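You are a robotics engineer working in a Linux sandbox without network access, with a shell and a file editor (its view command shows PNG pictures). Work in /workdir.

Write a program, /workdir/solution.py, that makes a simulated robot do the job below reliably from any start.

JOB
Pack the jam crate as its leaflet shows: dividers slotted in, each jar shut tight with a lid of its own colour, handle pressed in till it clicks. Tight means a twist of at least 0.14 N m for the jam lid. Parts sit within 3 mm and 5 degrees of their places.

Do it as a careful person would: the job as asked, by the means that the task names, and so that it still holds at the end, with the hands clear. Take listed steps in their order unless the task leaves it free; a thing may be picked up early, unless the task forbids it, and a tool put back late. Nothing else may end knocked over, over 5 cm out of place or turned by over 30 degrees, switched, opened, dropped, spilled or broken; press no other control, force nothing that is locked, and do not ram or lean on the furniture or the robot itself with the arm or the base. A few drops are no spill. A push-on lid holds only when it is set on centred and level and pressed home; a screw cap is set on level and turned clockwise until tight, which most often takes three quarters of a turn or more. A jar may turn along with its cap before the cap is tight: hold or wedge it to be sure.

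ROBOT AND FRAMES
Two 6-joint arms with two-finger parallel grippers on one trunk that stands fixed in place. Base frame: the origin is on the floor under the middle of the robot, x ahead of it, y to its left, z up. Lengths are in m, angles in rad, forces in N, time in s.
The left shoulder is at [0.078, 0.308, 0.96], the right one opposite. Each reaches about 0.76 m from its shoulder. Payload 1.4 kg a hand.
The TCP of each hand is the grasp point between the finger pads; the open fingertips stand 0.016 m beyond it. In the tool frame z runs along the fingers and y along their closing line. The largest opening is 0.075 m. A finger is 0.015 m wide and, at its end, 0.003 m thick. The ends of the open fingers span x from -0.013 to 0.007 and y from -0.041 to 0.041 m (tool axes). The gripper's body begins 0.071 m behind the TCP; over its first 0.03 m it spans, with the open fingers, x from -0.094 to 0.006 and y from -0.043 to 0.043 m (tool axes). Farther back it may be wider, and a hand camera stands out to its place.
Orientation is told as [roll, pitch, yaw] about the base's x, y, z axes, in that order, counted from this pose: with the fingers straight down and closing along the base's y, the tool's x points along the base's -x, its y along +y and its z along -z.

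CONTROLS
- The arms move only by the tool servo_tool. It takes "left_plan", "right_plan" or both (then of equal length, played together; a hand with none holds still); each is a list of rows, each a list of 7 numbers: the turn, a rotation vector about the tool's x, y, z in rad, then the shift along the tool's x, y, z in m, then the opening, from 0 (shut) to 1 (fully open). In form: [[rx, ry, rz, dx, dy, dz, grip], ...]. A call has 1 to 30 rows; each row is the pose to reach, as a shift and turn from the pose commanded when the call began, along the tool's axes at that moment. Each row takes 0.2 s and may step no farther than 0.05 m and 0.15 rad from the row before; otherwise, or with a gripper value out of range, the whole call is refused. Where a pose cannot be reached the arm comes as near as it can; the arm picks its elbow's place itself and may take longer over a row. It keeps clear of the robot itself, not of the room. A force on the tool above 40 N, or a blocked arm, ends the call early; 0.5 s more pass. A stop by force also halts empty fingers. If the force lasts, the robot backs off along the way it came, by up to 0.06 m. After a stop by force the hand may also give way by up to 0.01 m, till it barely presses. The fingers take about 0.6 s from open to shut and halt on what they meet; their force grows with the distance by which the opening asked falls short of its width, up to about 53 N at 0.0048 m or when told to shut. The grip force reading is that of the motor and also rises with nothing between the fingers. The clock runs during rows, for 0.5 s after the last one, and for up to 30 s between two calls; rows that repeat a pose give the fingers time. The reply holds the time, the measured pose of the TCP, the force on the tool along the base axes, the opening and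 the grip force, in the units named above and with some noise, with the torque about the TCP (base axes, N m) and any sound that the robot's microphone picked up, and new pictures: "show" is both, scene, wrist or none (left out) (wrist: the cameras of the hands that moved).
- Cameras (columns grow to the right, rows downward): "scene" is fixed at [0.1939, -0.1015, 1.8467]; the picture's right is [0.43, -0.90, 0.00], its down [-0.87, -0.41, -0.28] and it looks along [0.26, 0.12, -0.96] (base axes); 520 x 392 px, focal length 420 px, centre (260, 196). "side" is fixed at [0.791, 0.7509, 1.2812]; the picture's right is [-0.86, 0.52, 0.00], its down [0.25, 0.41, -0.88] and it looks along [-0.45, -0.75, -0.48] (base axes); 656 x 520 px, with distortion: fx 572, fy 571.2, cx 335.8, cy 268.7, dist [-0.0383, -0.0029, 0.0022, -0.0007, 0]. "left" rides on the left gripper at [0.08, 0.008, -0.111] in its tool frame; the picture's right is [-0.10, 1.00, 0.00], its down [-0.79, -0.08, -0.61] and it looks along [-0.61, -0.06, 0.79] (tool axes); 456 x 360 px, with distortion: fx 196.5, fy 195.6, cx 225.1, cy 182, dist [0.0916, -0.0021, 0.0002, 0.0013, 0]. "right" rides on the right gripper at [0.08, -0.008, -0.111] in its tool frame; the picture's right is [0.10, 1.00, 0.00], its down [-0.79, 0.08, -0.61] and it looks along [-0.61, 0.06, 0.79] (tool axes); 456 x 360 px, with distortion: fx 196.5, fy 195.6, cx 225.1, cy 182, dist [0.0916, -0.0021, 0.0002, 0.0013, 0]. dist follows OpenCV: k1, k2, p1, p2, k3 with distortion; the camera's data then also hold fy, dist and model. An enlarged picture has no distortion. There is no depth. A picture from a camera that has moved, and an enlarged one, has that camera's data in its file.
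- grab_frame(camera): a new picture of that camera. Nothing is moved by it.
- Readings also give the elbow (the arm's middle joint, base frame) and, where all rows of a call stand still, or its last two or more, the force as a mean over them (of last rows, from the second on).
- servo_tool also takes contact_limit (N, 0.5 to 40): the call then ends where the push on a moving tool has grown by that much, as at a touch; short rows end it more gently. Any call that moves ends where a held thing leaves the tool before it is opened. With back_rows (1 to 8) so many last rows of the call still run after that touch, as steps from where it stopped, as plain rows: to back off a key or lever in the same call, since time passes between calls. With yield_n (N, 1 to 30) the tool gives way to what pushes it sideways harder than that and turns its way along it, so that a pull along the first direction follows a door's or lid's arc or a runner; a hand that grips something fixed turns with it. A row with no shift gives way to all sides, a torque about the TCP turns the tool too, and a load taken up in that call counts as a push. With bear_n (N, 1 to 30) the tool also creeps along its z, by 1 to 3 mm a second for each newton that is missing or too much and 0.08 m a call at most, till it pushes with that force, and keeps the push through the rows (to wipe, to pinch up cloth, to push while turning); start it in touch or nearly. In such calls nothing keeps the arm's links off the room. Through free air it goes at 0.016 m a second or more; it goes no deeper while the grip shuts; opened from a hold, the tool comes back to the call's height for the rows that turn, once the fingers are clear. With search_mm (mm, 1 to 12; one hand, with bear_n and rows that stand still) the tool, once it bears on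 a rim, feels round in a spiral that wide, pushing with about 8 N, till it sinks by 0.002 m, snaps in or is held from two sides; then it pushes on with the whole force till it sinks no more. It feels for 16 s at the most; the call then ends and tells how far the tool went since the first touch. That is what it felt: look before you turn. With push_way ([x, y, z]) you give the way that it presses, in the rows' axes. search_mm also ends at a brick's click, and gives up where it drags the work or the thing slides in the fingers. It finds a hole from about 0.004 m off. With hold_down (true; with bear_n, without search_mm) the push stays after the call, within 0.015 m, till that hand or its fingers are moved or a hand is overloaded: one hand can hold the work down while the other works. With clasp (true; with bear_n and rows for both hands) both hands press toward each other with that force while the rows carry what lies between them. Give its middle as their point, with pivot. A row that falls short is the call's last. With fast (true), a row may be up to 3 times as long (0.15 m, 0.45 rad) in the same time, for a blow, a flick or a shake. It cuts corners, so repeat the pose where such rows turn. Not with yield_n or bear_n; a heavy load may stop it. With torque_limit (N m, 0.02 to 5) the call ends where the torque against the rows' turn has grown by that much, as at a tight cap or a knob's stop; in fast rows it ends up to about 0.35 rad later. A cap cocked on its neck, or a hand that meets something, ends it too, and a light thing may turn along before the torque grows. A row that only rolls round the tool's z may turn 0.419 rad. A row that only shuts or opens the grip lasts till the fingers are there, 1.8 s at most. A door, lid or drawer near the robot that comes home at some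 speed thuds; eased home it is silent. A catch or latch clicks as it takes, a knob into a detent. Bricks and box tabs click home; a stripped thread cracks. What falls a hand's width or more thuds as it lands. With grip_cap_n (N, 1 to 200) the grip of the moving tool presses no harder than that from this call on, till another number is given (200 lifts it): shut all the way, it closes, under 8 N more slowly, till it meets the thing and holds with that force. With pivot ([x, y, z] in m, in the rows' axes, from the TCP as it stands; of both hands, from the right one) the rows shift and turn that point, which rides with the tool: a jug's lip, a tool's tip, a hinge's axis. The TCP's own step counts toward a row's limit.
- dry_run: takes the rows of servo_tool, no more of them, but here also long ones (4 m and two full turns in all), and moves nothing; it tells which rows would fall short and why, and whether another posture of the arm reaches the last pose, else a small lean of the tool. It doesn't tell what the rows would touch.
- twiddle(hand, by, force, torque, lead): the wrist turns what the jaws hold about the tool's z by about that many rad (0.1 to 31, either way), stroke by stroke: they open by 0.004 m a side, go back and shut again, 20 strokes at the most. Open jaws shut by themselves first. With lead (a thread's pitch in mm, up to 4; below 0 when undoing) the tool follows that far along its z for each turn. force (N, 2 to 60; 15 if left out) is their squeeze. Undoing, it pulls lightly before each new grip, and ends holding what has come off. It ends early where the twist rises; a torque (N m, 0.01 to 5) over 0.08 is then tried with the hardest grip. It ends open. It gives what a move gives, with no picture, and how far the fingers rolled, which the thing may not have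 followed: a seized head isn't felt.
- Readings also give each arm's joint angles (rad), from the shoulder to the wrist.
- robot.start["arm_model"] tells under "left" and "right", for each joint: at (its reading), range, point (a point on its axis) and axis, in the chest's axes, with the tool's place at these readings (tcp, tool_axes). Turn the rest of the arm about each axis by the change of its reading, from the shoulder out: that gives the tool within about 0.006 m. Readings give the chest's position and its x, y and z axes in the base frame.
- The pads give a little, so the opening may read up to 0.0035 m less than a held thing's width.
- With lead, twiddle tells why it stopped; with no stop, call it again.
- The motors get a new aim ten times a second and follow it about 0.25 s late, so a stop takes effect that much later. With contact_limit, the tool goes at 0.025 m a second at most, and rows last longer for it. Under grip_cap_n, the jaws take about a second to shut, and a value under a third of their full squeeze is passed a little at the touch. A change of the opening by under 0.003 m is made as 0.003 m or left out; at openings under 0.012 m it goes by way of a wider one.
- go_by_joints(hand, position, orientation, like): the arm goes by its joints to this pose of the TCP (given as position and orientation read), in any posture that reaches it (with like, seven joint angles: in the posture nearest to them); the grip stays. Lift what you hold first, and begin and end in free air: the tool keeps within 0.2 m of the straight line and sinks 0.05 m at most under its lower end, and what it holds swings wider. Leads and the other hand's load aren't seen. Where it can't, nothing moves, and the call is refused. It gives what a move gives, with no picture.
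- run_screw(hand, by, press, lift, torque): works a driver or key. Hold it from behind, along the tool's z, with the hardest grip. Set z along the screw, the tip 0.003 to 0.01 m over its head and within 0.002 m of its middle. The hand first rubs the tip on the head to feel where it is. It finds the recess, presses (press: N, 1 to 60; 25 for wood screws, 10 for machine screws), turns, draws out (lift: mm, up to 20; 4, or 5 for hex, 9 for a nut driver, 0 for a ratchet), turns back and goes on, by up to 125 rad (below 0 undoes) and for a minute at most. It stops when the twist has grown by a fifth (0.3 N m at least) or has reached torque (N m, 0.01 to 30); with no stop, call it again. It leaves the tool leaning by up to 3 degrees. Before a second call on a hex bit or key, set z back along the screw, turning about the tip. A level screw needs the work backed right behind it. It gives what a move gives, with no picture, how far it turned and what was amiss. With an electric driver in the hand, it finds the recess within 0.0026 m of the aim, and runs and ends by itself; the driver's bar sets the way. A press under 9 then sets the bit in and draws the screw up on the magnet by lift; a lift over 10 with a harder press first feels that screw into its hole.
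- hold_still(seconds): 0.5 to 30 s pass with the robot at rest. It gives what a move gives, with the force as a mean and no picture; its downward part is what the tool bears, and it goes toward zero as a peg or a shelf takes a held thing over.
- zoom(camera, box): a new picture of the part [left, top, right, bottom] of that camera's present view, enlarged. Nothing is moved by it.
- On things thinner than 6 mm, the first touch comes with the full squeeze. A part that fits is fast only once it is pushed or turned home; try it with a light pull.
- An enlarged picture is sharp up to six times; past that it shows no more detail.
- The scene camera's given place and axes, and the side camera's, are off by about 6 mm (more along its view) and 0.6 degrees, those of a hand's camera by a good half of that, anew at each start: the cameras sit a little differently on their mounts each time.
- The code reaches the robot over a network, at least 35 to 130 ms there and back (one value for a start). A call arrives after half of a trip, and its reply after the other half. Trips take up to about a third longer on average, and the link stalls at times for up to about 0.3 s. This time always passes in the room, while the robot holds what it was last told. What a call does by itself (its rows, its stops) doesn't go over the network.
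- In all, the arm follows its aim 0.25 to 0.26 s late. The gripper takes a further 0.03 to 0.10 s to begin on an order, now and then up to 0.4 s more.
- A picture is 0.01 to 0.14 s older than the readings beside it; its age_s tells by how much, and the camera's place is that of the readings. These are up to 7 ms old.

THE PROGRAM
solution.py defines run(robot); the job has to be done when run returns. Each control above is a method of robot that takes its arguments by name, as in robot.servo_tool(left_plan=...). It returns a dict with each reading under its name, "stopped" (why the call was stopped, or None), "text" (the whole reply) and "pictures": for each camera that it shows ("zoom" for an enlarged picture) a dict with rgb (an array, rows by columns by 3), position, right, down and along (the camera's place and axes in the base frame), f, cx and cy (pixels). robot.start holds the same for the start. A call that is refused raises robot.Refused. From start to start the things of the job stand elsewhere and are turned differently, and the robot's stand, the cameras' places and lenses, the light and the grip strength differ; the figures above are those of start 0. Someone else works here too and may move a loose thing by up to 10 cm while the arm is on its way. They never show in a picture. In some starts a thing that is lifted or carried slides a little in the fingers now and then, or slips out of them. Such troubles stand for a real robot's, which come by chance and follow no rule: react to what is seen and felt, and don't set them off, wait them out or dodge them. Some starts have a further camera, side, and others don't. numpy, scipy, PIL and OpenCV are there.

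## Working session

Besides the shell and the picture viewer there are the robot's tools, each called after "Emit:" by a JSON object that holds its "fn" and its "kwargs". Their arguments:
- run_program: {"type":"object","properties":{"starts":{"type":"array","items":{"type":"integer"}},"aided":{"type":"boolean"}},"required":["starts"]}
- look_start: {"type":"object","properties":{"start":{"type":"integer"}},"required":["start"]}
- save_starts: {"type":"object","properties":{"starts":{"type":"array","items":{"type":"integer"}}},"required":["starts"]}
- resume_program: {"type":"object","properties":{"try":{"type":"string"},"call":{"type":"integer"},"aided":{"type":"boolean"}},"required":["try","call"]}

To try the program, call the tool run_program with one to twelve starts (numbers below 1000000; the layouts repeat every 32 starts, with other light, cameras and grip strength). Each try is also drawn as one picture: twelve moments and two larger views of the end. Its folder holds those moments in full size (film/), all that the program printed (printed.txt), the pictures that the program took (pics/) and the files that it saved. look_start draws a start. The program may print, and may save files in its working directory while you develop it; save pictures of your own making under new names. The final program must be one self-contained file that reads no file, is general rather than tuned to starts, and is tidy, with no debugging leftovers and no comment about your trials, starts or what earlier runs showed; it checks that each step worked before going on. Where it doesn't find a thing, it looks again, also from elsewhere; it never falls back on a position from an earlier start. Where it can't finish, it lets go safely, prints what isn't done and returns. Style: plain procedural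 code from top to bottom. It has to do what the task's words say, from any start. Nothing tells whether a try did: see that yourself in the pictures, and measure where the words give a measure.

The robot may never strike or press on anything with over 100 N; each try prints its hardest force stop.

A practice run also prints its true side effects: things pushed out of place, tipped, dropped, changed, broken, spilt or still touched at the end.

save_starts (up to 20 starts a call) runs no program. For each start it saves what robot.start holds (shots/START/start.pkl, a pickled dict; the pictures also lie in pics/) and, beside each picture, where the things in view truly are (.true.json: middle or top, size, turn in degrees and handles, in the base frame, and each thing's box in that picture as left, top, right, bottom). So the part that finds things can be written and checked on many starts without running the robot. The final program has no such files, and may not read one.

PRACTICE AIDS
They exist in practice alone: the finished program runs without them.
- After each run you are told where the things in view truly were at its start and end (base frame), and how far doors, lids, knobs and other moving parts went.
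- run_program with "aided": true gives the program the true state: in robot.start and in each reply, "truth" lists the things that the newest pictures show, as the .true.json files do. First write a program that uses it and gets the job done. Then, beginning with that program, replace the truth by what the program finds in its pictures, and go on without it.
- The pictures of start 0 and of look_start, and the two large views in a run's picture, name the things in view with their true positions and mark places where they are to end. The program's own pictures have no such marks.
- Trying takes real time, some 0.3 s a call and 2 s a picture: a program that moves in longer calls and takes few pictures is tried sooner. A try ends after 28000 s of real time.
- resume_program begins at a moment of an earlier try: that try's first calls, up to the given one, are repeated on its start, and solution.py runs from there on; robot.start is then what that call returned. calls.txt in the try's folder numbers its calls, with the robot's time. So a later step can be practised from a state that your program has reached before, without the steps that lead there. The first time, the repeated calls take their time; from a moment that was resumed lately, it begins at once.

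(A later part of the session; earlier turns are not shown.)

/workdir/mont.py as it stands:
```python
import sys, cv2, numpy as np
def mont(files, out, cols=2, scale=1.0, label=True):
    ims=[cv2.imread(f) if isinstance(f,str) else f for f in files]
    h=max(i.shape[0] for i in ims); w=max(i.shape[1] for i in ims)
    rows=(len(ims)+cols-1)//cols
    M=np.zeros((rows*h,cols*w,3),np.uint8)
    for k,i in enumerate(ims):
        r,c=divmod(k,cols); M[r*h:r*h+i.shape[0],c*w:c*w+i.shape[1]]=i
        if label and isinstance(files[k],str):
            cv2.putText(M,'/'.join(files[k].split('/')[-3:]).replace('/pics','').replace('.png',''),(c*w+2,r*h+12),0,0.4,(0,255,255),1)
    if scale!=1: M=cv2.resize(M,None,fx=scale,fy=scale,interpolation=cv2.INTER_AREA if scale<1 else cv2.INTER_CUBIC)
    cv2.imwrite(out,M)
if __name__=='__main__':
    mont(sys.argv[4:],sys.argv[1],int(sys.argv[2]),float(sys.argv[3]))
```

```bash
cd /workdir && ls runs/026_start13 | grep -v -E '^(fit|raw)[0-9]' | head -50; grep -n -E "PLAN|SLIPPED|SETBACK|DROPPED|LOST|no route|deliver|MISSING" runs/026_start13/trace.txt | tail -50
```

```text
calls.txt
film
film.png
fits.pkl
pics
printed.txt
solution.py
state0040.pkl
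state0071.pkl
state0093.pkl
state0123.pkl
state0157.pkl
state0188.pkl
state0214.pkl
state0257.pkl
state0301.pkl
state0350.pkl
state0394.pkl
state0441.pkl
state0477.pkl
state0515.pkl
state0554.pkl
state0919.pkl
trace.txt
80:[93 91s] PLAN lid orange 1 -> None right cost 5.0 pitch 10 [ 360. -154.]
89:[107 110s] deliver lid orange 1 None 0.0
102:[123 125s] PLAN jar red 1 -> None left cost 5.9 pitch 15 [453.  41.]
111:[141 148s] deliver jar red 1 None 0.0
124:[157 162s] PLAN jar purple 2 -> None right cost 10.8 pitch 30 [525.  50.]
133:[174 183s] deliver jar purple 2 None 0.4
144:[188 198s] PLAN crate -> None right cost 1.7 pitch 20 [ 477.1 -114.5]
160:[214 224s] PLAN short divider 1 -> crate right cost 2.1 pitch 15 [-28.5   0. ]
170:[227 234s] deliver short divider 1 crate 0.0
193:[257 259s] PLAN short divider 2 -> crate right cost 2.1 pitch 15 [28.5  0. ]
203:[272 270s] deliver short divider 2 crate 0.0
226:[301 295s] PLAN long divider -> crate right cost 3.6 pitch 16 [0. 0.]
236:[320 311s] deliver long divider crate 0.0
259:[350 338s] PLAN jar red 2 -> crate right cost 0.2 pitch 15 [-57.   28.7]
268:[365 354s] deliver jar red 2 crate 0.0
286:[394 380s] PLAN jar red 1 -> crate left cost 0.7 pitch 20 [-57.  -28.7]
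295:[411 402s] deliver jar red 1 crate 0.0
314:[441 427s] PLAN jar orange 1 -> crate right cost 2.8 pitch 30 [ 0.  28.7]
323:[457 451s] SLIPPED jar orange 1
324:[457 451s] deliver jar orange 1 crate 0.0
339:[477 468s] PLAN jar orange 2 -> crate left cost 2.8 pitch 30 [  0.  -28.7]
348:[491 488s] deliver jar orange 2 crate 0.0
369:[515 508s] PLAN jar purple 2 -> crate right cost 3.6 pitch 30 [57.  28.7]
378:[533 533s] deliver jar purple 2 crate 0.0
393:[554 551s] PLAN jar purple 1 -> crate left cost 6.2 pitch 40 [ 57.  -28.7]
402:[568 569s] deliver jar purple 1 crate 0.2
409:[576 577s] SLIPPED jar purple 1
431:[605 599s] SLIPPED crate
477:[671 649s] SETBACK 29
478:[674 651s] deliver jar purple 1 None 0.0
495:[695 669s] SETBACK 26
496:[696 669s] deliver jar purple 1 None 0.0
513:[718 693s] SETBACK 23
514:[719 693s] deliver jar purple 1 None 0.0
531:[741 717s] SETBACK 20
532:[742 717s] deliver jar purple 1 None 0.0
549:[763 739s] SETBACK 17
550:[764 739s] deliver jar purple 1 None 0.0
567:[785 762s] SETBACK 14
568:[786 762s] deliver jar purple 1 None 0.0
585:[807 784s] SETBACK 11
586:[808 784s] deliver jar purple 1 None 0.0
603:[829 806s] SETBACK 8
604:[830 806s] deliver jar purple 1 None 0.0
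621:[852 830s] SETBACK 5
622:[853 830s] deliver jar purple 1 None 0.0
639:[874 852s] SETBACK 2
640:[875 852s] deliver jar purple 1 None 0.0
657:[897 876s] SETBACK -1
658:[898 876s] deliver jar purple 1 None 0.0
```

```bash
cd /workdir && sed -n 393,513p runs/026_start13/trace.txt | cut -c1-190
```

```text
[554 551s] PLAN jar purple 1 -> crate left cost 6.2 pitch 40 [ 57.  -28.7]
[557 560s] bare {}
[558 560s] fit scene crate q 0.75 n 587 moved [ 0.   0.   0.1 -0.8  0.4  0.6] other 0.76 
[559 560s] fit left  jar purple 1 q 0.68 n 181 moved [-0.2  0.   0.3 -0.7 -1.5 -0.3] other 0.68 
[561 562s] fit left  jar purple 1 q 0.54 n 184 moved [-0.3 -0.3  0.   0.9 -1.2 -0.9]  
[564 565s] fit left  jar purple 1 q 0.55 n 184 moved [ 0.1 -0.2  0.1 -0.3 -0.9  0.7]  
[564 565s] before close [-0.2 -0.1  0.   1.1  0.  -0.3]
[565 566s] width 0.0337
[568 569s] fit left  jar purple 1 q 0.55 n 177 moved [-0.2 -0.1  4.6  0.1 -0.1 -0.1] other 0.54 
[568 569s] deliver jar purple 1 crate 0.2
[570 575s] fit left  jar purple 1 q 0.25 n 177 moved [ 0.1  0.2  1.1 -0.9 -0.2 -0.2] other 0.28 REJECTED
[571 575s] fit left  jar purple 1 q 0.26 n 177 moved [ 0.2  0.3  1.3 -1.  -0.2 -0.2] other 0.28 REJECTED
[572 575s] fit left  crate q 0.74 n 80 moved [ 0.2 -0.1 -0.1  1.  -0.6  2.1] other 0.74 
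[574 577s] fit left  crate q 0.71 n 63 moved [-0.2  0.  -0.   0.4  0.  -0.3]  
[575 577s] fit left  jar purple 1 q 0.26 n 158 moved [ 0.1  0.4  0.6 -1.3 -0.4 -0.2] other 0.28 REJECTED
[576 577s] fit left  jar purple 1 q 0.37 n 146 moved [-1.7 -6.8  9.2  6.5 -1.9 10.5] other 0.26 
[576 577s] SLIPPED jar purple 1
[582 583s] settled [ 0.1 -0.7  0.5  4.3 -1.8 39.2]
[583 584s] lower [-0.3  0.9  0.  -1.9 -2.3 39.2] lag 3.0 [8.6, -2.3, 1.2]
[584 585s] lower [-0.1  0.4 -0.2 -1.5 -2.  38.3] lag 5.1 [-1.8, 7.0, 2.4]
[585 586s] lower [-0.2  0.5 -0.3 -1.8 -1.8 38.2] lag 8.0 [0.1, 6.1, 2.6]
[586 586s] lower [-0.4  0.2 -0.1 -1.6 -1.9 38.1] lag 8.5 [5.7, 1.6, 4.9]
[587 587s] lower [-0.4  0.1  0.  -1.5 -1.7 38.1] lag 9.1 [3.5, 4.0, 3.1]
[588 588s] lower [-0.3  0.1 -0.1 -1.1 -1.4 37.3] lag 8.9 [-6.8, 11.4, 0.7]
[589 589s] lower [-0.6  0.4 -0.  -1.6 -1.8 38.2] lag 10.4 [3.6, 0.9, 2.9]
[590 589s] lower [-0.6  0.5 -0.  -1.7 -1.6 38. ] lag 10.8 [5.9, 0.7, 2.0]
[591 590s] lower [-0.5  0.3 -0.1 -1.2 -1.3 37.8] lag 11.2 [-1.2, 5.9, -0.7]
[592 591s] lower [-0.2 -0.2 -0.1 -1.2 -0.5 37.5] lag 11.6 [-0.8, 6.8, 0.0]
[593 592s] lower [-0.  -0.3 -0.  -1.1 -0.8 37.5] lag 12.1 [-1.8, 6.4, 0.7]
[594 592s] lower [ 0.2 -0.1 -0.1 -1.4 -0.7 37.4] lag 12.6 [0.7, 2.2, 1.4]
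[595 593s] lower [ 0.2  0.5 -0.1 -1.1 -1.4 36.3] lag 12.1 [6.4, -1.9, 3.1]
[596 594s] lower [-0.2  0.7 -0.1 -0.9 -1.4 36.3] lag 12.7 [8.8, -4.6, 0.3]
[597 595s] lower [-0.5  0.9 -0.1 -0.7 -1.4 36.5] lag 13.5 [8.2, -4.8, 1.0]
[598 596s] lower [-0.9  0.   0.  -0.9 -0.6 35.8] lag 13.4 [-1.5, 4.9, -0.4]
[599 596s] lower [-0.8  0.1  0.  -1.5 -0.3 36.8] lag 15.0 [8.7, -3.3, -0.8]
[603 599s] fit left  jar purple 1 q 0.05 n 148 moved [ 0.   0.3  0.3 -0.3  0.1 -0. ] other 0.21 REJECTED
[604 599s] fit left  jar purple 1 q 0.05 n 150 moved [ 0.1  0.3  0.2 -0.3  0.1 -0.1] other 0.21 REJECTED
[605 599s] fit left  crate q 0.66 n 50 moved [ 0.1 -0.2 -0.2  7.5 -0.3  1.1] other 0.43 
[605 599s] SLIPPED crate
[607 601s] fit left  crate q 0.62 n 60 moved [ 0.   0.1  0.1 -0.7  1.1 -1.9]  
[608 601s] fit left  jar purple 1 q 0.13 n 157 moved [-0.5  0.2  1.5 -0.6 -0.4 -0.4] other 0.21 REJECTED
[609 601s] fit left  jar purple 1 q 0.14 n 157 moved [-0.4  0.2  1.3 -0.8 -0.3 -0.4] other 0.20 REJECTED
[616 608s] settled [-0.3  0.6 -0.2 -1.5 -1.  41.8]
[617 608s] lower [-0.2 -0.   0.1 -0.2 -0.8 41.1] lag 2.3 [-4.0, 3.7, 0.8]
[618 609s] lower [-0.3  0.1  0.  -1.1 -0.5 41.6] lag 5.8 [0.6, 0.7, 3.7]
[619 610s] lower [-0.2  0.1 -0.  -0.7 -0.8 41.1] lag 8.3 [-2.7, 1.3, 2.9]
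[620 611s] lower [-0.2  0.1 -0.  -1.6  0.  41.4] lag 9.2 [3.0, -2.6, 3.7]
[621 611s] lower [ 0.1 -0.1 -0.   0.2 -1.9 40.9] lag 9.3 [-10.5, 9.5, 2.6]
[622 612s] lower [ 0.  -0.   0.  -0.7 -1.3 41.5] lag 10.5 [0.1, 0.3, 2.8]
[623 613s] lower [-0.4  0.5  0.1 -0.7 -1.8 41.7] lag 11.2 [8.9, -7.7, 3.2]
[624 614s] lower [-0.3  0.6 -0.  -0.3 -1.7 41.1] lag 11.3 [-5.3, 3.3, 1.1]
[625 615s] lower [-0.3  0.4 -0.1 -2.1  0.9 41.2] lag 11.9 [2.2, -0.6, 1.9]
[626 616s] lower [ 0.  -0.1 -0.1 -1.7  1.2 40.4] lag 11.8 [-10.4, 11.5, 0.6]
[627 616s] lower [ 0.2 -0.2  0.  -1.3 -0.1 41.1] lag 13.1 [-3.2, 2.2, 1.4]
[628 617s] lower [ 0.3 -0.4  0.1 -0.1 -1.7 41. ] lag 13.6 [-3.9, 3.3, 2.3]
[629 618s] lower [ 0.1  0.2 -0.4  0.2 -2.3 41. ] lag 14.2 [2.6, -2.6, 3.2]
[630 619s] lower [-0.6  1.  -0.1 -0.2 -1.8 40.7] lag 14.4 [2.6, -2.6, 3.2]
[631 619s] lower [-0.2  0.  -0.   1.7  0.1 40.1] lag 14.5 [-7.3, 5.2, 0.8]
[632 620s] lower [-0.2  0.2 -0.   1.   0.6 40.6] lag 15.6 [0.4, -0.2, 2.2]
[633 621s] lower [ 0.3 -0.4  0.4  0.5  1.4 40.6] lag 16.1 [-3.7, 3.7, 1.4]
[637 624s] fit left  jar purple 1 q 0.08 n 146 moved [-0.   0.1 -1.3  1.6  0.5  0.5] other 0.25 REJECTED
[638 624s] fit left  jar purple 1 q 0.07 n 144 moved [-0.   0.2 -0.9  0.9  0.4  0.3] other 0.23 REJECTED
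[639 624s] fit left  crate q 0.57 n 51 moved [-0.2 -0.  -0.1  1.4 -0.7  0.4] other 0.55 
[641 626s] fit left  crate q 0.65 n 50 moved [ 0.1 -0.  -0.1  1.1  1.2 -0. ]  
[642 626s] fit left  jar purple 1 q 0.22 n 152 moved [ 0.6 -0.8  0.7 -0.   0.4  0.1] other 0.23 REJECTED
[643 626s] fit left  jar purple 1 q 0.22 n 152 moved [ 0.6 -0.4 -1.6  1.4  0.9  0.2] other 0.26 REJECTED
[651 633s] settled [-0.3  0.3 -0.1 -3.  -0.8 42.1]
[652 634s] lower [-0.6  0.6 -0.1 -2.7 -1.2 42. ] lag 2.8 [9.0, -8.2, 2.0]
[653 634s] lower [-0.3  0.4 -0.  -1.7 -1.5 41. ] lag 4.8 [-2.2, 2.2, 0.9]
[654 635s] lower [-0.4  0.3 -0.2 -1.8 -1.2 41.3] lag 8.1 [2.8, -2.5, 1.5]
[655 636s] lower [-0.2 -0.1 -0.3 -1.4  0.1 40.6] lag 8.1 [-1.1, 1.1, 1.3]
[656 637s] lower [-0.   0.2 -0.1 -1.7 -0.4 41.4] lag 9.5 [9.8, -8.4, 2.4]
[657 637s] lower [-0.   0.3  0.1 -0.  -2.4 41. ] lag 9.7 [2.8, -3.2, 2.8]
[658 638s] lower [-0.2  0.4 -0.1 -1.1 -0.7 41.1] lag 10.4 [7.5, -7.1, 1.7]
[659 639s] lower [-0.2  0.4 -0.  -1.  -0.4 40.9] lag 10.8 [4.6, -4.0, 1.9]
[660 640s] lower [ 0.2 -0.2 -0.2  1.3  1.8 40.4] lag 10.9 [-4.7, 6.2, 0.9]
[661 641s] lower [ 0.6 -0.6 -0.   1.4  1.3 40.3] lag 11.4 [-9.0, 8.2, 2.0]
[662 641s] lower [ 0.6 -0.4  0.3  0.6  1.7 40.7] lag 12.3 [2.2, -0.4, 2.7]
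[663 642s] lower [ 0.7 -0.1  0.1  2.4 -1.1 40.6] lag 12.9 [2.4, -3.4, 4.1]
[664 643s] lower [ 0.2  0.1 -0.   0.9  0.7 40.4] lag 13.3 [2.6, -1.5, 5.3]
[665 644s] lower [ 0.2  0.1 -0.1  1.2  0.6 39.9] lag 13.4 [-2.3, 2.0, 5.4]
[666 644s] lower [-0.   0.3 -0.1  0.7  0.7 40.2] lag 14.2 [1.5, -1.3, 5.4]
[667 645s] lower [-0.   0.1 -0.   0.7  1.  39.4] lag 14.1 [-8.3, 9.7, 4.0]
[668 646s] lower [-0.3 -0.3  0.2  0.1  1.  39.8] lag 15.1 [-4.0, 6.2, 4.1]
[671 649s] SETBACK 29
[674 651s] deliver jar purple 1 None 0.0
[676 656s] fit left  jar purple 1 q 0.06 n 155 moved [ 0.2  0.6  0.8 -0.7  0.2 -0. ] other 0.18 REJECTED
[677 656s] fit left  jar purple 1 q 0.06 n 154 moved [ 0.2  0.5  0.9 -0.6  0.2  0.1] other 0.23 REJECTED
[679 658s] lower [-0.7  0.2  0.1 -0.5 -4.2 11.9] lag 3.1 [1.6, 0.2, 2.1]
[680 659s] lower [-0.9  0.2  0.1 -1.3 -3.8 11.7] lag 5.9 [0.8, -0.6, 2.4]
[681 660s] lower [-0.8  0.2 -0.  -0.4 -3.  11.5] lag 8.6 [-5.9, 1.0, 2.3]
[682 660s] lower [-0.4  0.2 -0.3 -2.1 -2.4 11.3] lag 9.0 [-9.6, 1.1, 3.7]
[683 661s] lower [-0.8  0.1  0.1  0.1 -3.3 12.2] lag 10.5 [6.5, -1.4, 2.0]
[684 662s] lower [-0.6  0.1 -0.  -0.4 -2.2 11.9] lag 10.8 [0.2, -1.3, 2.6]
[687 669s] fit scene crate q 0.77 n 584 moved [0.2 0.  0.1 0.6 1.  0.3] other 0.76 
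[688 669s] fit scene rack q 0.74 n 692 moved [ 0.2  0.1  0.3 -0.7 -4.4  1.8] other 0.75 
[689 669s] fit scene lid purple 1 q 0.51 n 84 moved [-0.4  0.5 -0.  -0.5  0.7  2.6] other 0.51 
[690 669s] fit scene lid purple 2 q 0.37 n 84 moved [ 0.2  0.1 -0.  -0.   0.   0.1] other 0.37 
[691 669s] fit scene lid red 1 q 0.68 n 84 moved [-0.6  0.9  0.  -0.6  1.1  3.3] other 0.68 
[692 669s] fit scene lid orange 1 q 0.72 n 84 moved [-0.4  0.6 -0.   0.6  0.4  5.2] other 0.72 
[693 669s] fit scene lid red 2 q 0.59 n 84 moved [ 0.5  0.9 -0.   0.   0.3 -1.7] other 0.58 
[694 669s] fit scene lid orange 2 q 0.70 n 84 moved [-0.1  0.8  0.  -0.5  0.5  3.8] other 0.70 
[695 669s] SETBACK 26
[696 669s] deliver jar purple 1 None 0.0
[699 679s] fit left  jar purple 1 q 0.10 n 161 moved [ 0.3  0.2 -0.7  0.5  0.6  0.5] other 0.20 REJECTED
[700 679s] fit left  jar purple 1 q 0.10 n 160 moved [ 0.1 -0.1 -1.1  0.6  0.7  0.6] other 0.15 REJECTED
[702 682s] lower [-0.1 -0.   0.1  1.3 -1.6 11.8] lag 3.2 [-3.6, 1.2, 3.6]
[703 682s] lower [-0.5  0.   0.2  0.9 -1.8 11.7] lag 6.1 [2.5, 2.3, 6.2]
[704 683s] lower [-0.5 -0.   0.2  0.3 -1.9 11.4] lag 8.9 [6.2, 2.7, 5.6]
[705 684s] lower [-0.6 -0.  -0.2  0.2 -1.4 11.1] lag 9.1 [-1.6, 3.5, 6.7]
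[706 685s] lower [-0.3  0.1 -0.1  0.1 -1.5 11.2] lag 9.8 [-1.6, 4.3, 5.3]
[707 686s] lower [-0.1  0.1  0.2 -0.1 -1.8 11.3] lag 10.5 [2.3, 3.5, 6.1]
[710 693s] fit scene crate q 0.76 n 583 moved [ 0.2  0.   0.   0.1  0.2 -0.3] other 0.76 
[711 693s] fit scene rack q 0.74 n 692 moved [ 0.2  0.1  0.2 -0.4 -1.9  1.1] other 0.74 
[712 693s] fit scene lid purple 1 q 0.50 n 84 moved [-0.3  0.5  0.  -0.3  0.3  1.2] other 0.50 
[713 693s] fit scene lid purple 2 q 0.37 n 84 moved [ 0.2  0.1 -0.  -0.   0.   0.1] other 0.37 
[714 693s] fit scene lid red 1 q 0.68 n 84 moved [-0.6  0.9  0.  -0.6  1.   3.1] other 0.68 
[715 693s] fit scene lid orange 1 q 0.72 n 84 moved [-0.4  0.6 -0.   0.   1.   5.1] other 0.72 
[716 693s] fit scene lid red 2 q 0.60 n 84 moved [ 0.4  0.9 -0.  -0.   0.2 -1.4] other 0.60 
[717 693s] fit scene lid orange 2 q 0.71 n 84 moved [-0.1  0.8  0.  -0.5  0.5  3.5] other 0.71 
[718 693s] SETBACK 23
```

```bash
cd /workdir && python3 mont.py v/a.png 3 0.6 runs/026_start13/fit0568.jpg runs/026_start13/fit0570.jpg runs/026_start13/fit0575.jpg runs/026_start13/fit0576.jpg runs/026_start13/fit0603.jpg runs/026_start13/fit0676.jpg
```

```text
(no output)
```

View /workdir/v/a.png

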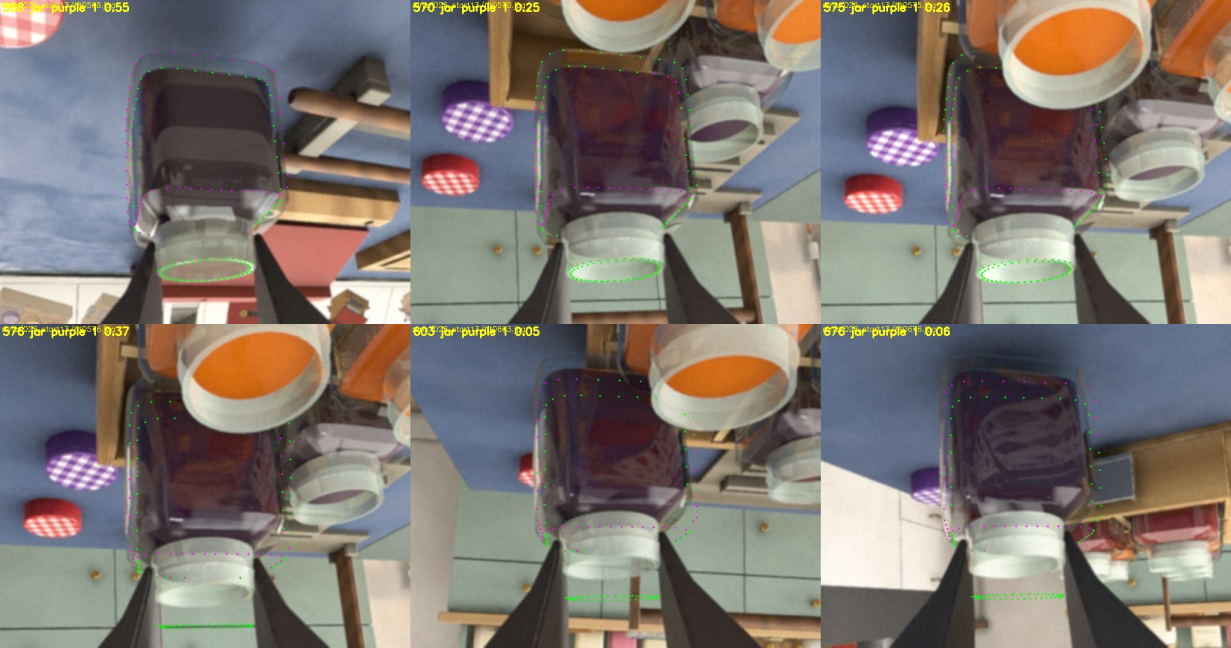

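```bash
cd /workdir && for f in runs/023_start*/trace.txt runs/026_start*/trace.txt; do grep -B1 "SLIPPED" $f | grep -v -E "SLIPPED|^--" | grep -v -E "scene (crate|lid|jar|rack)" | grep -v " crate q" | sed "s#^#$(echo $f | cut -d/ -f2 | sed 's/_start/:/') #" | cut -c1-130; done | awk '{print}' | sed 's/  */ /g' | head -70
```

```text
023:10 [136 133s] fit right long divider q 0.90 n 62 moved [ 2.3 -3.9 -0.2 2.5 1.6 -1.2] other 0.68 
023:10 [164 160s] fit right long divider q 0.76 n 106 moved [-0.6 8. 0.2 -2.5 -0.2 21.3] other 0.11 
023:10 [363 354s] fit right jar orange 1 q 0.63 n 185 moved [-0.3 -0.5 0.9 0.6 -0.2 -6.8] other 0.14 
023:10 [673 663s] fit right lid orange 1 q 0.66 n 72 moved [-0.3 2.4 0.1 -0.8 -0.1 0.5] other 0.55 
023:12 [451 455s] fit left jar purple 1 q 0.75 n 192 moved [ 0.2 -0.2 6.3 1.8 -1.5 -0.6] other 0.63 
023:12 [496 496s] fit left jar purple 2 q 0.61 n 179 moved [ 0.1 0.2 -7.8 -0.1 0.4 0. ] other 0.49 
023:12 [762 771s] fit left lid purple 1 q 0.60 n 68 moved [ 0.1 2.1 0.3 -0.9 -0. 1.4] other 0.50 
023:12 [1169 1181s] fit right handle q 0.84 n 63 moved [ 0.3 -0.6 -0. 5.3 0.5 -0.6] other 0.73 
023:13 [517 434s] fit right long divider q 0.87 n 102 moved [-3.5 -9. 0.6 3.6 0.8 22.9] other 0.15 
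023:14 [468 435s] fit left jar purple 1 q 0.63 n 181 moved [ 0.6 1.4 -8.9 -1.5 0.4 0. ] other 0.50 
023:15 [190 180s] fit right long divider q 0.73 n 101 moved [-1.9 -7.1 -0.3 1.4 -1.4 18.2] other 0.17 
023:15 [365 357s] fit right jar orange 1 q 0.72 n 175 moved [-0. 0.1 20.5 -0.2 -0.1 -0.8] other 0.48 
023:3 [760 777s] fit right lid red 1 q 0.83 n 55 moved [-0.3 4.1 -0.3 -1.1 -0.1 -1.5] other 0.50 
023:5 [159 154s] fit right long divider q 0.91 n 62 moved [ 2.4 -3.2 -0.1 2.8 1.7 -1.6] other 0.64 
023:5 [300 299s] fit left jar orange 2 q 0.61 n 179 moved [ 0.3 -1.2 -2. 1.2 0.3 -6.9] other 0.12 
023:5 [376 373s] fit left jar purple 1 q 0.52 n 182 moved [-0.5 -2.5 3.3 2.4 -0.4 -7.4] other 0.18 
023:5 [609 614s] fit left lid red 2 q 0.48 n 69 moved [-0.4 2. 0. -0. 0.1 0.4] other 0.39 
023:6 [1038 1020s] fit right handle q 0.53 n 60 moved [ 0. -2.8 0.3 3.1 -0.3 3.1] other 0.40 
023:8 [221 211s] fit right long divider q 0.89 n 62 moved [ 2. -3.4 -0.2 2.2 1.4 -0.5] other 0.79 
023:8 [223 215s] fit right long divider q 0.62 n 56 moved [-0.4 0.3 0.4 -1.1 -0.9 1.7] other 0.51 
023:8 [305 288s] fit right long divider q 0.79 n 111 moved [-0.1 8.6 -0.1 -5.2 -0.6 22.5] other 0.14 
026:13 [457 451s] fit right jar orange 1 q 0.75 n 178 moved [-0.2 -0. 19.2 1.7 0.7 -0.5] other 0.54 
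026:13 [576 577s] fit left jar purple 1 q 0.37 n 146 moved [-1.7 -6.8 9.2 6.5 -1.9 10.5] other 0.26 
026:64 [392 380s] fit right jar orange 2 q 0.69 n 172 moved [-0.5 -0.4 6.7 5.9 2.7 -0.5] other 0.58 
026:65 [198 196s] fit right long divider q 0.79 n 62 moved [ 2.6 -4.4 -0.1 3.4 1.7 1.8] other 0.69 
026:65 [233 228s] fit right long divider q 0.84 n 109 moved [-0.1 8.8 0.4 -3.6 -1.1 21.9] other 0.12 
026:65 [495 482s] fit right jar purple 1 q 0.57 n 184 moved [-1.2 0.2 -0. -0.3 -1.7 -4.7] other 0.11 
026:65 [673 660s] fit right lid orange 1 q 0.65 n 68 moved [-1.1 2. 0. -1. -0.4 0.7] other 0.54 
026:66 [268 270s] fit right rack q 0.49 n 435 moved [ -0.5 0.2 0.4 -8. -12.5 0.8] other 0.19 
026:68 [232 214s] fit right short divider 2 q 0.75 n 33 moved [ 0. -2.1 -0.1 3.1 0.1 -0.8] other 0.65 
026:71 [1087 1040s] fit right lid red 1 q 0.52 n 67 moved [ 3.1 -1.9 0.1 0. 0.3 0.5] other 0.40 
026:72 [205 196s] fit right long divider q 0.80 n 56 moved [ 1.4 -2.9 -0.2 1.7 1. 0.2] other 0.70 
026:72 [452 441s] fit left jar purple 1 q 0.34 n 179 moved [-0.3 -0.3 8.9 -1.9 -1.5 -0.7] other 0.24 
026:73 [340 344s] fit left jar red 2 q 0.63 n 165 moved [-0. 0.7 -2.4 -0.9 -0.1 -3.4] other 0.17 
026:74 [273 274s] fit left jar red 2 q 0.70 n 173 moved [-0.4 -0.1 13.8 -0.6 -0.7 0.3] other 0.51 
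026:74 [356 361s] fit right jar purple 2 q 0.70 n 176 moved [ 0. -0.3 11.4 0.6 -0.6 -0.6] other 0.61 
026:74 [640 657s] fit right lid orange 1 q 0.76 n 63 moved [ 0. 2.1 0. -0.8 -0. 0.4] other 0.65 
026:75 [283 292s] fit right long divider q 0.90 n 93 moved [-0.1 -8.9 -0.4 3.7 -0.5 22.3] other 0.15 
026:75 [445 464s] fit left jar purple 1 q 0.64 n 172 moved [ 0.3 0.3 10.2 -1.1 0.1 0.5] other 0.50 
026:75 [887 894s] fit right lid red 1 q 0.79 n 60 moved [-0.5 1.7 0. -1. -0.5 1.1] other 0.59 
026:75 [1130 1144s] fit right lid orange 2 q 0.85 n 58 moved [ 1.4 1.5 0.1 -0.1 0. 0.7] other 0.63 
026:79 [170 166s] fit right long divider q 0.80 n 43 moved [ 1.4 -3.8 -0.2 2.5 1.1 0.7] other 0.60 
026:79 [289 271s] fit right jar orange 1 q 0.73 n 167 moved [ 3.2 -3.2 1. 3. 3. -0.9] other 0.64 
026:79 [322 306s] fit right jar red 2 q 0.60 n 180 moved [ 5.3 -2.1 -1.7 2.6 6. -6.7] other 0.10 
```

```bash
cd /workdir && n=$(grep -n "PLAN handle" runs/026_start66/trace.txt | head -1 | cut -d: -f1); sed -n "$n,+60p" runs/026_start66/trace.txt | cut -c1-170
```

```text
[1278 1261s] PLAN handle -> crate right cost 0.7 pitch 15 [0. 0.]
[1280 1265s] bare {}
[1281 1265s] fit scene crate q 0.71 n 563 moved [ 0.2 -0.  -0.3  0.5  0.   0.8] other 0.71 
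[1282 1265s] fit right rack q 0.57 n 364 moved [-0.3 -0.4  0.2  1.1 -2.1 -0.4] other 0.57 
[1283 1265s] fit right handle q 0.22 n 104 moved [ 2.  -0.1 -0.1  0.4 -0.9  0.3] other 0.25 REJECTED
[1283 1265s] SETBACK 29
[1285 1270s] fit scene crate q 0.71 n 574 moved [ 0.1  0.1 -0.   0.  -0.1  0.8] other 0.71 
[1286 1270s] fit scene rack q 0.56 n 448 moved [-0.2 -0.1  0.1 -0.1 -0.9  0.4] other 0.56 
[1287 1270s] checkpoint
[1287 1270s] PLAN handle -> crate right cost 0.5 pitch 15 [0. 0.]
[1289 1275s] bare {}
[1290 1275s] fit scene crate q 0.72 n 572 moved [ 0.1  0.1 -0.   0.  -0.1  0.8] other 0.72 
[1291 1275s] fit right rack q 0.59 n 357 moved [-0.  -0.3  0.3  0.6  1.4 -0.5] other 0.58 
[1292 1275s] fit right handle q 0.22 n 104 moved [ 1.9 -0.1 -0.1  0.3 -0.8  0.1] other 0.25 REJECTED
[1292 1275s] SETBACK 26
[1294 1280s] fit scene crate q 0.71 n 572 moved [ 0.1  0.1 -0.  -0.  -0.1  0.8] other 0.71 
[1295 1280s] fit scene rack q 0.55 n 448 moved [-0.2 -0.1  0.1 -0.  -0.4  0.3] other 0.55 
[1296 1280s] checkpoint
[1296 1280s] PLAN handle -> crate right cost 0.5 pitch 15 [0. 0.]
[1298 1285s] bare {}
[1299 1285s] fit scene crate q 0.72 n 572 moved [ 0.1  0.1  0.   0.  -0.2  0.8] other 0.72 
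[1300 1285s] fit right rack q 0.59 n 360 moved [-0.  -0.3  0.2  1.   1.  -0.3] other 0.59 
[1301 1285s] fit right handle q 0.22 n 102 moved [ 2.  -0.2 -0.1  0.3 -0.7  0.5] other 0.24 REJECTED
[1301 1285s] SETBACK 23
[1303 1290s] fit scene crate q 0.72 n 572 moved [ 0.1  0.1 -0.   0.  -0.1  0.7] other 0.72 
[1304 1290s] fit scene rack q 0.55 n 448 moved [-0.2 -0.1  0.   0.  -0.3  0.2] other 0.55 
[1305 1290s] checkpoint
[1305 1290s] PLAN handle -> crate right cost 0.5 pitch 15 [0. 0.]
[1307 1295s] bare {}
[1308 1295s] fit scene crate q 0.72 n 572 moved [ 0.1  0.1 -0.   0.  -0.1  0.7] other 0.72 
[1309 1295s] fit right rack q 0.60 n 359 moved [-0.1 -0.2  0.2  0.7  0.9 -0.1] other 0.60 
[1310 1295s] fit right handle q 0.23 n 102 moved [ 2.3 -0.2  0.2  0.3 -0.4 -0.3] other 0.28 REJECTED
[1310 1295s] SETBACK 20
[1312 1300s] fit scene crate q 0.71 n 573 moved [ 0.1  0.  -0.   0.  -0.1  0.7] other 0.71 
[1313 1300s] fit scene rack q 0.55 n 447 moved [-0.2 -0.1  0.   0.  -0.2  0.1] other 0.55 
[1314 1300s] checkpoint
[1314 1300s] PLAN handle -> crate right cost 0.5 pitch 15 [0. 0.]
[1316 1305s] bare {}
[1317 1305s] fit scene crate q 0.72 n 573 moved [ 0.1  0.1  0.  -0.  -0.1  0.6] other 0.72 
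[1318 1305s] fit right rack q 0.60 n 358 moved [-0.1 -0.2  0.2  0.6  0.9 -0.5] other 0.60 
[1319 1305s] fit right handle q 0.22 n 102 moved [ 1.9 -0.1 -0.2  0.3 -0.8  0.4] other 0.25 REJECTED
[1319 1305s] SETBACK 17
[1321 1310s] fit scene crate q 0.72 n 573 moved [ 0.1  0.1  0.   0.  -0.1  0.7] other 0.72 
[1322 1310s] fit scene rack q 0.55 n 447 moved [-0.2 -0.  -0.  -0.  -0.2  0.2] other 0.56 
[1323 1310s] checkpoint
[1323 1310s] PLAN handle -> crate right cost 0.5 pitch 15 [0. 0.]
[1325 1315s] bare {}
[1326 1315s] fit scene crate q 0.72 n 573 moved [ 0.1  0.  -0.   0.  -0.1  0.6] other 0.72 
[1327 1315s] fit right rack q 0.60 n 359 moved [ 0.  -0.2  0.2  0.5  0.9 -0.1] other 0.60 
[1328 1315s] fit right handle q 0.20 n 102 moved [ 1.9 -0.1 -0.2  0.  -0.7  0.3] other 0.25 REJECTED
[1328 1315s] SETBACK 14
[1330 1320s] fit scene crate q 0.72 n 573 moved [ 0.1  0.   0.   0.  -0.1  0.6] other 0.72 
[1331 1320s] fit scene rack q 0.55 n 447 moved [-0.2 -0.  -0.  -0.  -0.2  0.2] other 0.55 
[1332 1320s] checkpoint
[1332 1320s] PLAN handle -> crate right cost 0.5 pitch 15 [0. 0.]
[1334 1325s] bare {}
[1335 1325s] fit scene crate q 0.72 n 573 moved [ 0.1  0.  -0.   0.  -0.1  0.6] other 0.72 
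[1336 1325s] fit right rack q 0.59 n 358 moved [-0.  -0.2  0.2  0.6  0.9 -0.5] other 0.59 
[1337 1325s] fit right handle q 0.23 n 101 moved [ 1.7 -0.1 -0.4  0.1 -0.9  0.5] other 0.24 REJECTED
[1337 1325s] SETBACK 11
[1339 1330s] fit scene crate q 0.71 n 573 moved [ 0.1  0.1  0.   0.  -0.1  0.5] other 0.71 
```

```bash
cd /workdir && python3 mont.py v/a.png 2 0.9 runs/026_start66/fit1282.jpg runs/026_start66/fit1283.jpg; grep -n -E "handle|rack" runs/026_start66/printed.txt | cut -c1-300 | head; n=$(grep -n "PLAN long" runs/026_start66/trace.txt | head -1 | cut -d: -f1); sed -n "$n,+32p" runs/026_start66/trace.txt | cut -c1-150
```

```text
1:Not done: handle
[230 238s] PLAN long divider -> crate right cost 6.6 pitch 25 [0. 0.]
[232 241s] bare {}
[233 241s] fit scene crate q 0.76 n 597 moved [ 0.  -0.1 -0.  -0.7  0.1 -0.5] other 0.76 
[234 241s] fit right rack q 0.65 n 420 moved [-0.3 -0.  -0.2  0.1 -6.3  0.1] other 0.64 
[235 241s] fit right long divider q 0.96 n 98 moved [-0.8 -0.   0.1 -0.1  2.7  0.1] other 0.96 
[237 244s] fit right long divider q 0.86 n 87 moved [ 0.6  0.1 -0.   0.   0.2 -1. ]  
[241 247s] fit right long divider q 0.62 n 77 moved [ 0.6 -0.1  0.2  0.5  2.8 -1.6]  
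[241 247s] before close [ 0.7  0.1 -0.1  1.3 -1.6 -0.5]
[243 249s] width 0.0032
[246 251s] fit right long divider q 0.63 n 60 moved [-2.5  0.3 -0.1  0.5 -1.2  0.5] other 0.62 
[246 251s] deliver long divider crate inf
[246 251s] SETBACK 29
[247 252s] deliver long divider rack 4.7
[249 254s] fit right long divider q 0.73 n 60 moved [-0.2 -0.1 -0.   0.2 -0.1 -0.1] other 0.72 
[250 254s] fit right rack q 0.66 n 487 moved [-0.1 -0.  -0.2  0.2 -4.   0.4] other 0.66 
[252 256s] fit right rack q 0.67 n 461 moved [-0.   0.  -0.  -0.1 -0.3 -0.2]  
[253 256s] fit right long divider q 0.70 n 60 moved [ 0.1  0.   0.1  0.1  0.2 -0.2] other 0.69 
[256 259s] settled [ 0.2 -0.1 -0.   0.6 -0.6 14.6]
[257 260s] lower [-0.1  0.4  0.1 -0.5 -1.2 10.8] lag -0.8 [-1.6, -0.5, 0.2]
[258 260s] lower [ 0.1 -0.1  0.3  0.9 -0.7  7.3] lag -1.3 [8.0, 1.3, -1.6]
[259 261s] lower [-0.2  0.2  0.  -0.9  0.5  5. ] lag -0.6 [-6.3, -1.8, 1.4]
[262 263s] fit right rack q 0.60 n 416 moved [-0.1  0.   0.  -0.8 -0.3 -1. ] other 0.60 
[262 263s] down [ 0.1 -0.1 -0.1  0.9 -0.1 -0.8] [-1.3, 0.6, 10.9]
[268 270s] fit right rack q 0.49 n 435 moved [ -0.5   0.2   0.4  -8.  -12.5   0.8] other 0.19 
[268 270s] SLIPPED rack
[269 270s] fit right long divider q 0.87 n 103 moved [ 2.6 -0.  -0.3  1.1  0.3 -1.7] other 0.91 
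[269 270s] LEFT AT long divider [ 1.1  0.1 -0.1  0.2 -0.3 -0.1]
[271 275s] fit scene crate q 0.76 n 597 moved [ 0.  -0.1 -0.  -0.6 -0.  -0.1] other 0.76 
[272 275s] fit scene rack q 0.50 n 634 moved [-0.2  0.   0.3 -1.7 -4.2  2.9] other 0.49 
[273 275s] fit scene jar orange 1 q 0.82 n 212 moved [ 0.1 -0.1  0.   0.   0.1  0.1] other 0.82 
[274 275s] fit scene jar red 1 q 0.80 n 203 moved [ 0.4 -0.   0.1 -0.4  0.2  0.8] other 0.80 
[275 275s] fit scene jar orange 2 q 0.84 n 205 moved [-0.   0.1 -0.   0.2  1.1  2.3] other 0.84 
[276 275s] fit scene jar red 2 q 0.78 n 211 moved [-0.1 -0.2 -0.   0.2 -0.1 -0.1] other 0.78 
```

View /workdir/v/a.png

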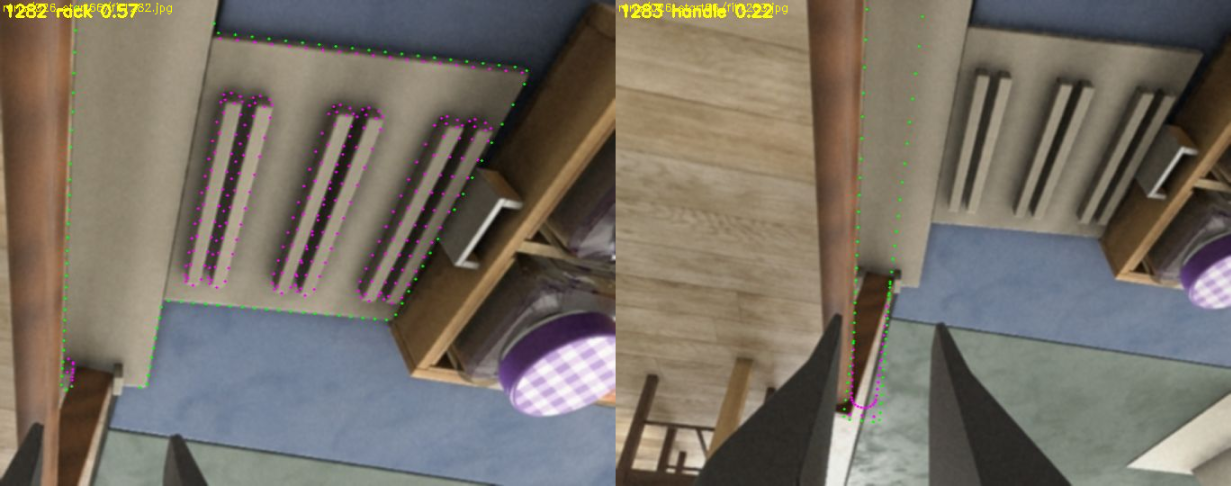

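```bash
cd /workdir && ls runs/026_start66/film; python3 mont.py v/a.png 3 0.6 runs/026_start66/fit0234.jpg runs/026_start66/fit0241.jpg runs/026_start66/fit0262.jpg runs/026_start66/fit0268.jpg runs/026_start66/fit0272.jpg runs/026_start66/fit1286.jpg; grep -n -E "PLAN|rack" runs/026_start66/trace.txt | sed -n 1,70p | cut -c1-130
```

```text
00_0s.png
01_43s.png
02_94s.png
03_146s.png
04_224s.png
05_310s.png
06_494s.png
07_678s.png
08_837s.png
09_983s.png
10_1209s.png
11_1371s.png
2:[5 6s] fit scene rack q 0.74 n 835 moved [ 0.1 -0.2 -2.6 -5.5 -6.1  1.6] other 0.74 
41:[43 52s] PLAN lid red 2 -> None left cost 11.1 pitch 35 [369. -37.]
63:[80 95s] PLAN lid orange 1 -> None right cost 15.1 pitch 45 [315.  92.]
70:[92 118s] fit scene rack q 0.74 n 777 moved [-0.1 -0.1 -0.  -0.5  0.   1.6] other 0.74 
84:[105 118s] PLAN lid orange 1 -> None right cost 15.5 pitch 45 [315.  92.]
105:[134 155s] PLAN short divider 1 -> crate right cost 4.7 pitch 30 [-28.5   0. ]
108:[138 159s] fit right rack q 0.71 n 491 moved [-0.5 -0.1 -0.4 -0.2 -1.5 -1.5] other 0.71 
138:[179 194s] PLAN short divider 2 -> crate right cost 2.6 pitch 20 [28.5  0. ]
141:[183 198s] fit right rack q 0.66 n 525 moved [-0.1 -0.  -0.3 -0.2 -3.7  0.2] other 0.66 
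173:[230 238s] PLAN long divider -> crate right cost 6.6 pitch 25 [0. 0.]
176:[234 241s] fit right rack q 0.65 n 420 moved [-0.3 -0.  -0.2  0.1 -6.3  0.1] other 0.64 
185:[247 252s] deliver long divider rack 4.7
187:[250 254s] fit right rack q 0.66 n 487 moved [-0.1 -0.  -0.2  0.2 -4.   0.4] other 0.66 
188:[252 256s] fit right rack q 0.67 n 461 moved [-0.   0.  -0.  -0.1 -0.3 -0.2]  
194:[262 263s] fit right rack q 0.60 n 416 moved [-0.1  0.   0.  -0.8 -0.3 -1. ] other 0.60 
196:[268 270s] fit right rack q 0.49 n 435 moved [ -0.5   0.2   0.4  -8.  -12.5   0.8] other 0.19 
197:[268 270s] SLIPPED rack
201:[272 275s] fit scene rack q 0.50 n 634 moved [-0.2  0.   0.3 -1.7 -4.2  2.9] other 0.49 
215:[285 275s] PLAN crate -> None left cost 1.0 pitch 10 [512.3  -6.3]
231:[309 302s] PLAN crate -> None left cost 1.2 pitch 15 [ 498.5 -122.1]
247:[333 325s] PLAN long divider -> crate right cost 21.6 pitch 15 [0. 0.]
250:[338 337s] fit right rack q 0.11 n 296 moved [ 0.1  0.2  0.1 -1.3 -1.9  1.6] other 0.17 REJECTED
253:[343 345s] fit scene rack q 0.04 n 598 moved [ 0.   0.1  0.1 -0.3  0.  -0. ] other 0.13 REJECTED
254:[343 345s] LOST rack
267:[362 345s] fit scene rack q 0.35 n 630 moved [-0.1 -0.1  0.3 -0.5 -7.5  0.2] other 0.34 
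269:[362 345s] PLAN long divider -> crate right cost 2.2 pitch 11 [0. 0.]
272:[366 360s] fit right rack q 0.39 n 399 moved [-0.2 -0.4 -0.1  0.5  1.6 -0. ] other 0.39 
302:[403 394s] PLAN jar red 2 -> crate left cost 2.8 pitch 30 [-57.   28.7]
328:[445 437s] PLAN jar red 1 -> crate left cost 1.6 pitch 25 [-57.  -28.7]
353:[485 476s] PLAN jar orange 1 -> crate left cost 6.2 pitch 40 [ 0.  28.7]
379:[524 511s] PLAN jar orange 2 -> crate left cost 3.1 pitch 30 [  0.  -28.7]
404:[562 549s] PLAN jar purple 2 -> None left cost 5.9 pitch 20 [ 327. -169.]
425:[594 585s] PLAN jar purple 2 -> crate right cost 0.0 pitch 10 [57.  28.7]
450:[632 625s] PLAN jar purple 1 -> crate left cost 6.2 pitch 40 [ 57.  -28.7]
476:[669 665s] PLAN lid red 1 -> jar red 1 right cost 0.1 pitch 10 [0. 0.]
550:[769 770s] PLAN lid purple 1 -> jar purple 1 right cost 0.1 pitch 10 [0. 0.]
625:[871 867s] PLAN lid orange 1 -> jar orange 1 right cost 0.6 pitch 15 [0. 0.]
700:[976 970s] PLAN lid orange 2 -> jar orange 2 right cost 1.2 pitch 10 [0. 0.]
776:[1081 1070s] PLAN lid purple 2 -> jar purple 2 right cost 2.3 pitch 20 [0. 0.]
852:[1184 1170s] PLAN lid red 2 -> jar red 2 right cost 2.5 pitch 20 [0. 0.]
925:[1278 1261s] PLAN handle -> crate right cost 0.7 pitch 15 [0. 0.]
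928:[1282 1265s] fit right rack q 0.57 n 364 moved [-0.3 -0.4  0.2  1.1 -2.1 -0.4] other 0.57 
932:[1286 1270s] fit scene rack q 0.56 n 448 moved [-0.2 -0.1  0.1 -0.1 -0.9  0.4] other 0.56 
934:[1287 1270s] PLAN handle -> crate right cost 0.5 pitch 15 [0. 0.]
937:[1291 1275s] fit right rack q 0.59 n 357 moved [-0.  -0.3  0.3  0.6  1.4 -0.5] other 0.58 
941:[1295 1280s] fit scene rack q 0.55 n 448 moved [-0.2 -0.1  0.1 -0.  -0.4  0.3] other 0.55 
943:[1296 1280s] PLAN handle -> crate right cost 0.5 pitch 15 [0. 0.]
946:[1300 1285s] fit right rack q 0.59 n 360 moved [-0.  -0.3  0.2  1.   1.  -0.3] other 0.59 
950:[1304 1290s] fit scene rack q 0.55 n 448 moved [-0.2 -0.1  0.   0.  -0.3  0.2] other 0.55 
952:[1305 1290s] PLAN handle -> crate right cost 0.5 pitch 15 [0. 0.]
955:[1309 1295s] fit right rack q 0.60 n 359 moved [-0.1 -0.2  0.2  0.7  0.9 -0.1] other 0.60 
959:[1313 1300s] fit scene rack q 0.55 n 447 moved [-0.2 -0.1  0.   0.  -0.2  0.1] other 0.55 
961:[1314 1300s] PLAN handle -> crate right cost 0.5 pitch 15 [0. 0.]
964:[1318 1305s] fit right rack q 0.60 n 358 moved [-0.1 -0.2  0.2  0.6  0.9 -0.5] other 0.60 
968:[1322 1310s] fit scene rack q 0.55 n 447 moved [-0.2 -0.  -0.  -0.  -0.2  0.2] other 0.56 
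970:[1323 1310s] PLAN handle -> crate right cost 0.5 pitch 15 [0. 0.]
973:[1327 1315s] fit right rack q 0.60 n 359 moved [ 0.  -0.2  0.2  0.5  0.9 -0.1] other 0.60 
977:[1331 1320s] fit scene rack q 0.55 n 447 moved [-0.2 -0.  -0.  -0.  -0.2  0.2] other 0.55 
979:[1332 1320s] PLAN handle -> crate right cost 0.5 pitch 15 [0. 0.]
982:[1336 1325s] fit right rack q 0.59 n 358 moved [-0.  -0.2  0.2  0.6  0.9 -0.5] other 0.59 
986:[1340 1330s] fit scene rack q 0.55 n 447 moved [-0.2 -0.  -0.  -0.  -0.2  0.1] other 0.55 
988:[1341 1330s] PLAN handle -> crate right cost 0.5 pitch 15 [0. 0.]
991:[1345 1335s] fit right rack q 0.59 n 358 moved [-0.  -0.2  0.2  0.6  0.9 -0.2] other 0.59 
995:[1349 1340s] fit scene rack q 0.55 n 447 moved [-0.2 -0.  -0.   0.  -0.2  0. ] other 0.55 
997:[1350 1340s] PLAN handle -> crate right cost 0.5 pitch 15 [0. 0.]
1000:[1354 1345s] fit right rack q 0.59 n 360 moved [-0.  -0.2  0.2  0.6  0.7 -0.1] other 0.58 
1004:[1358 1350s] fit scene rack q 0.56 n 448 moved [-0.2 -0.  -0.   0.1 -0.2 -0.2] other 0.56 
1006:[1359 1350s] PLAN handle -> crate right cost 0.5 pitch 15 [0. 0.]
1009:[1363 1355s] fit right rack q 0.59 n 358 moved [ 0.  -0.2  0.2  0.7  1.1 -0.5] other 0.59 
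1013:[1367 1360s] fit scene rack q 0.56 n 448 moved [-0.2 -0.  -0.   0.1 -0.2 -0.1] other 0.56 
```

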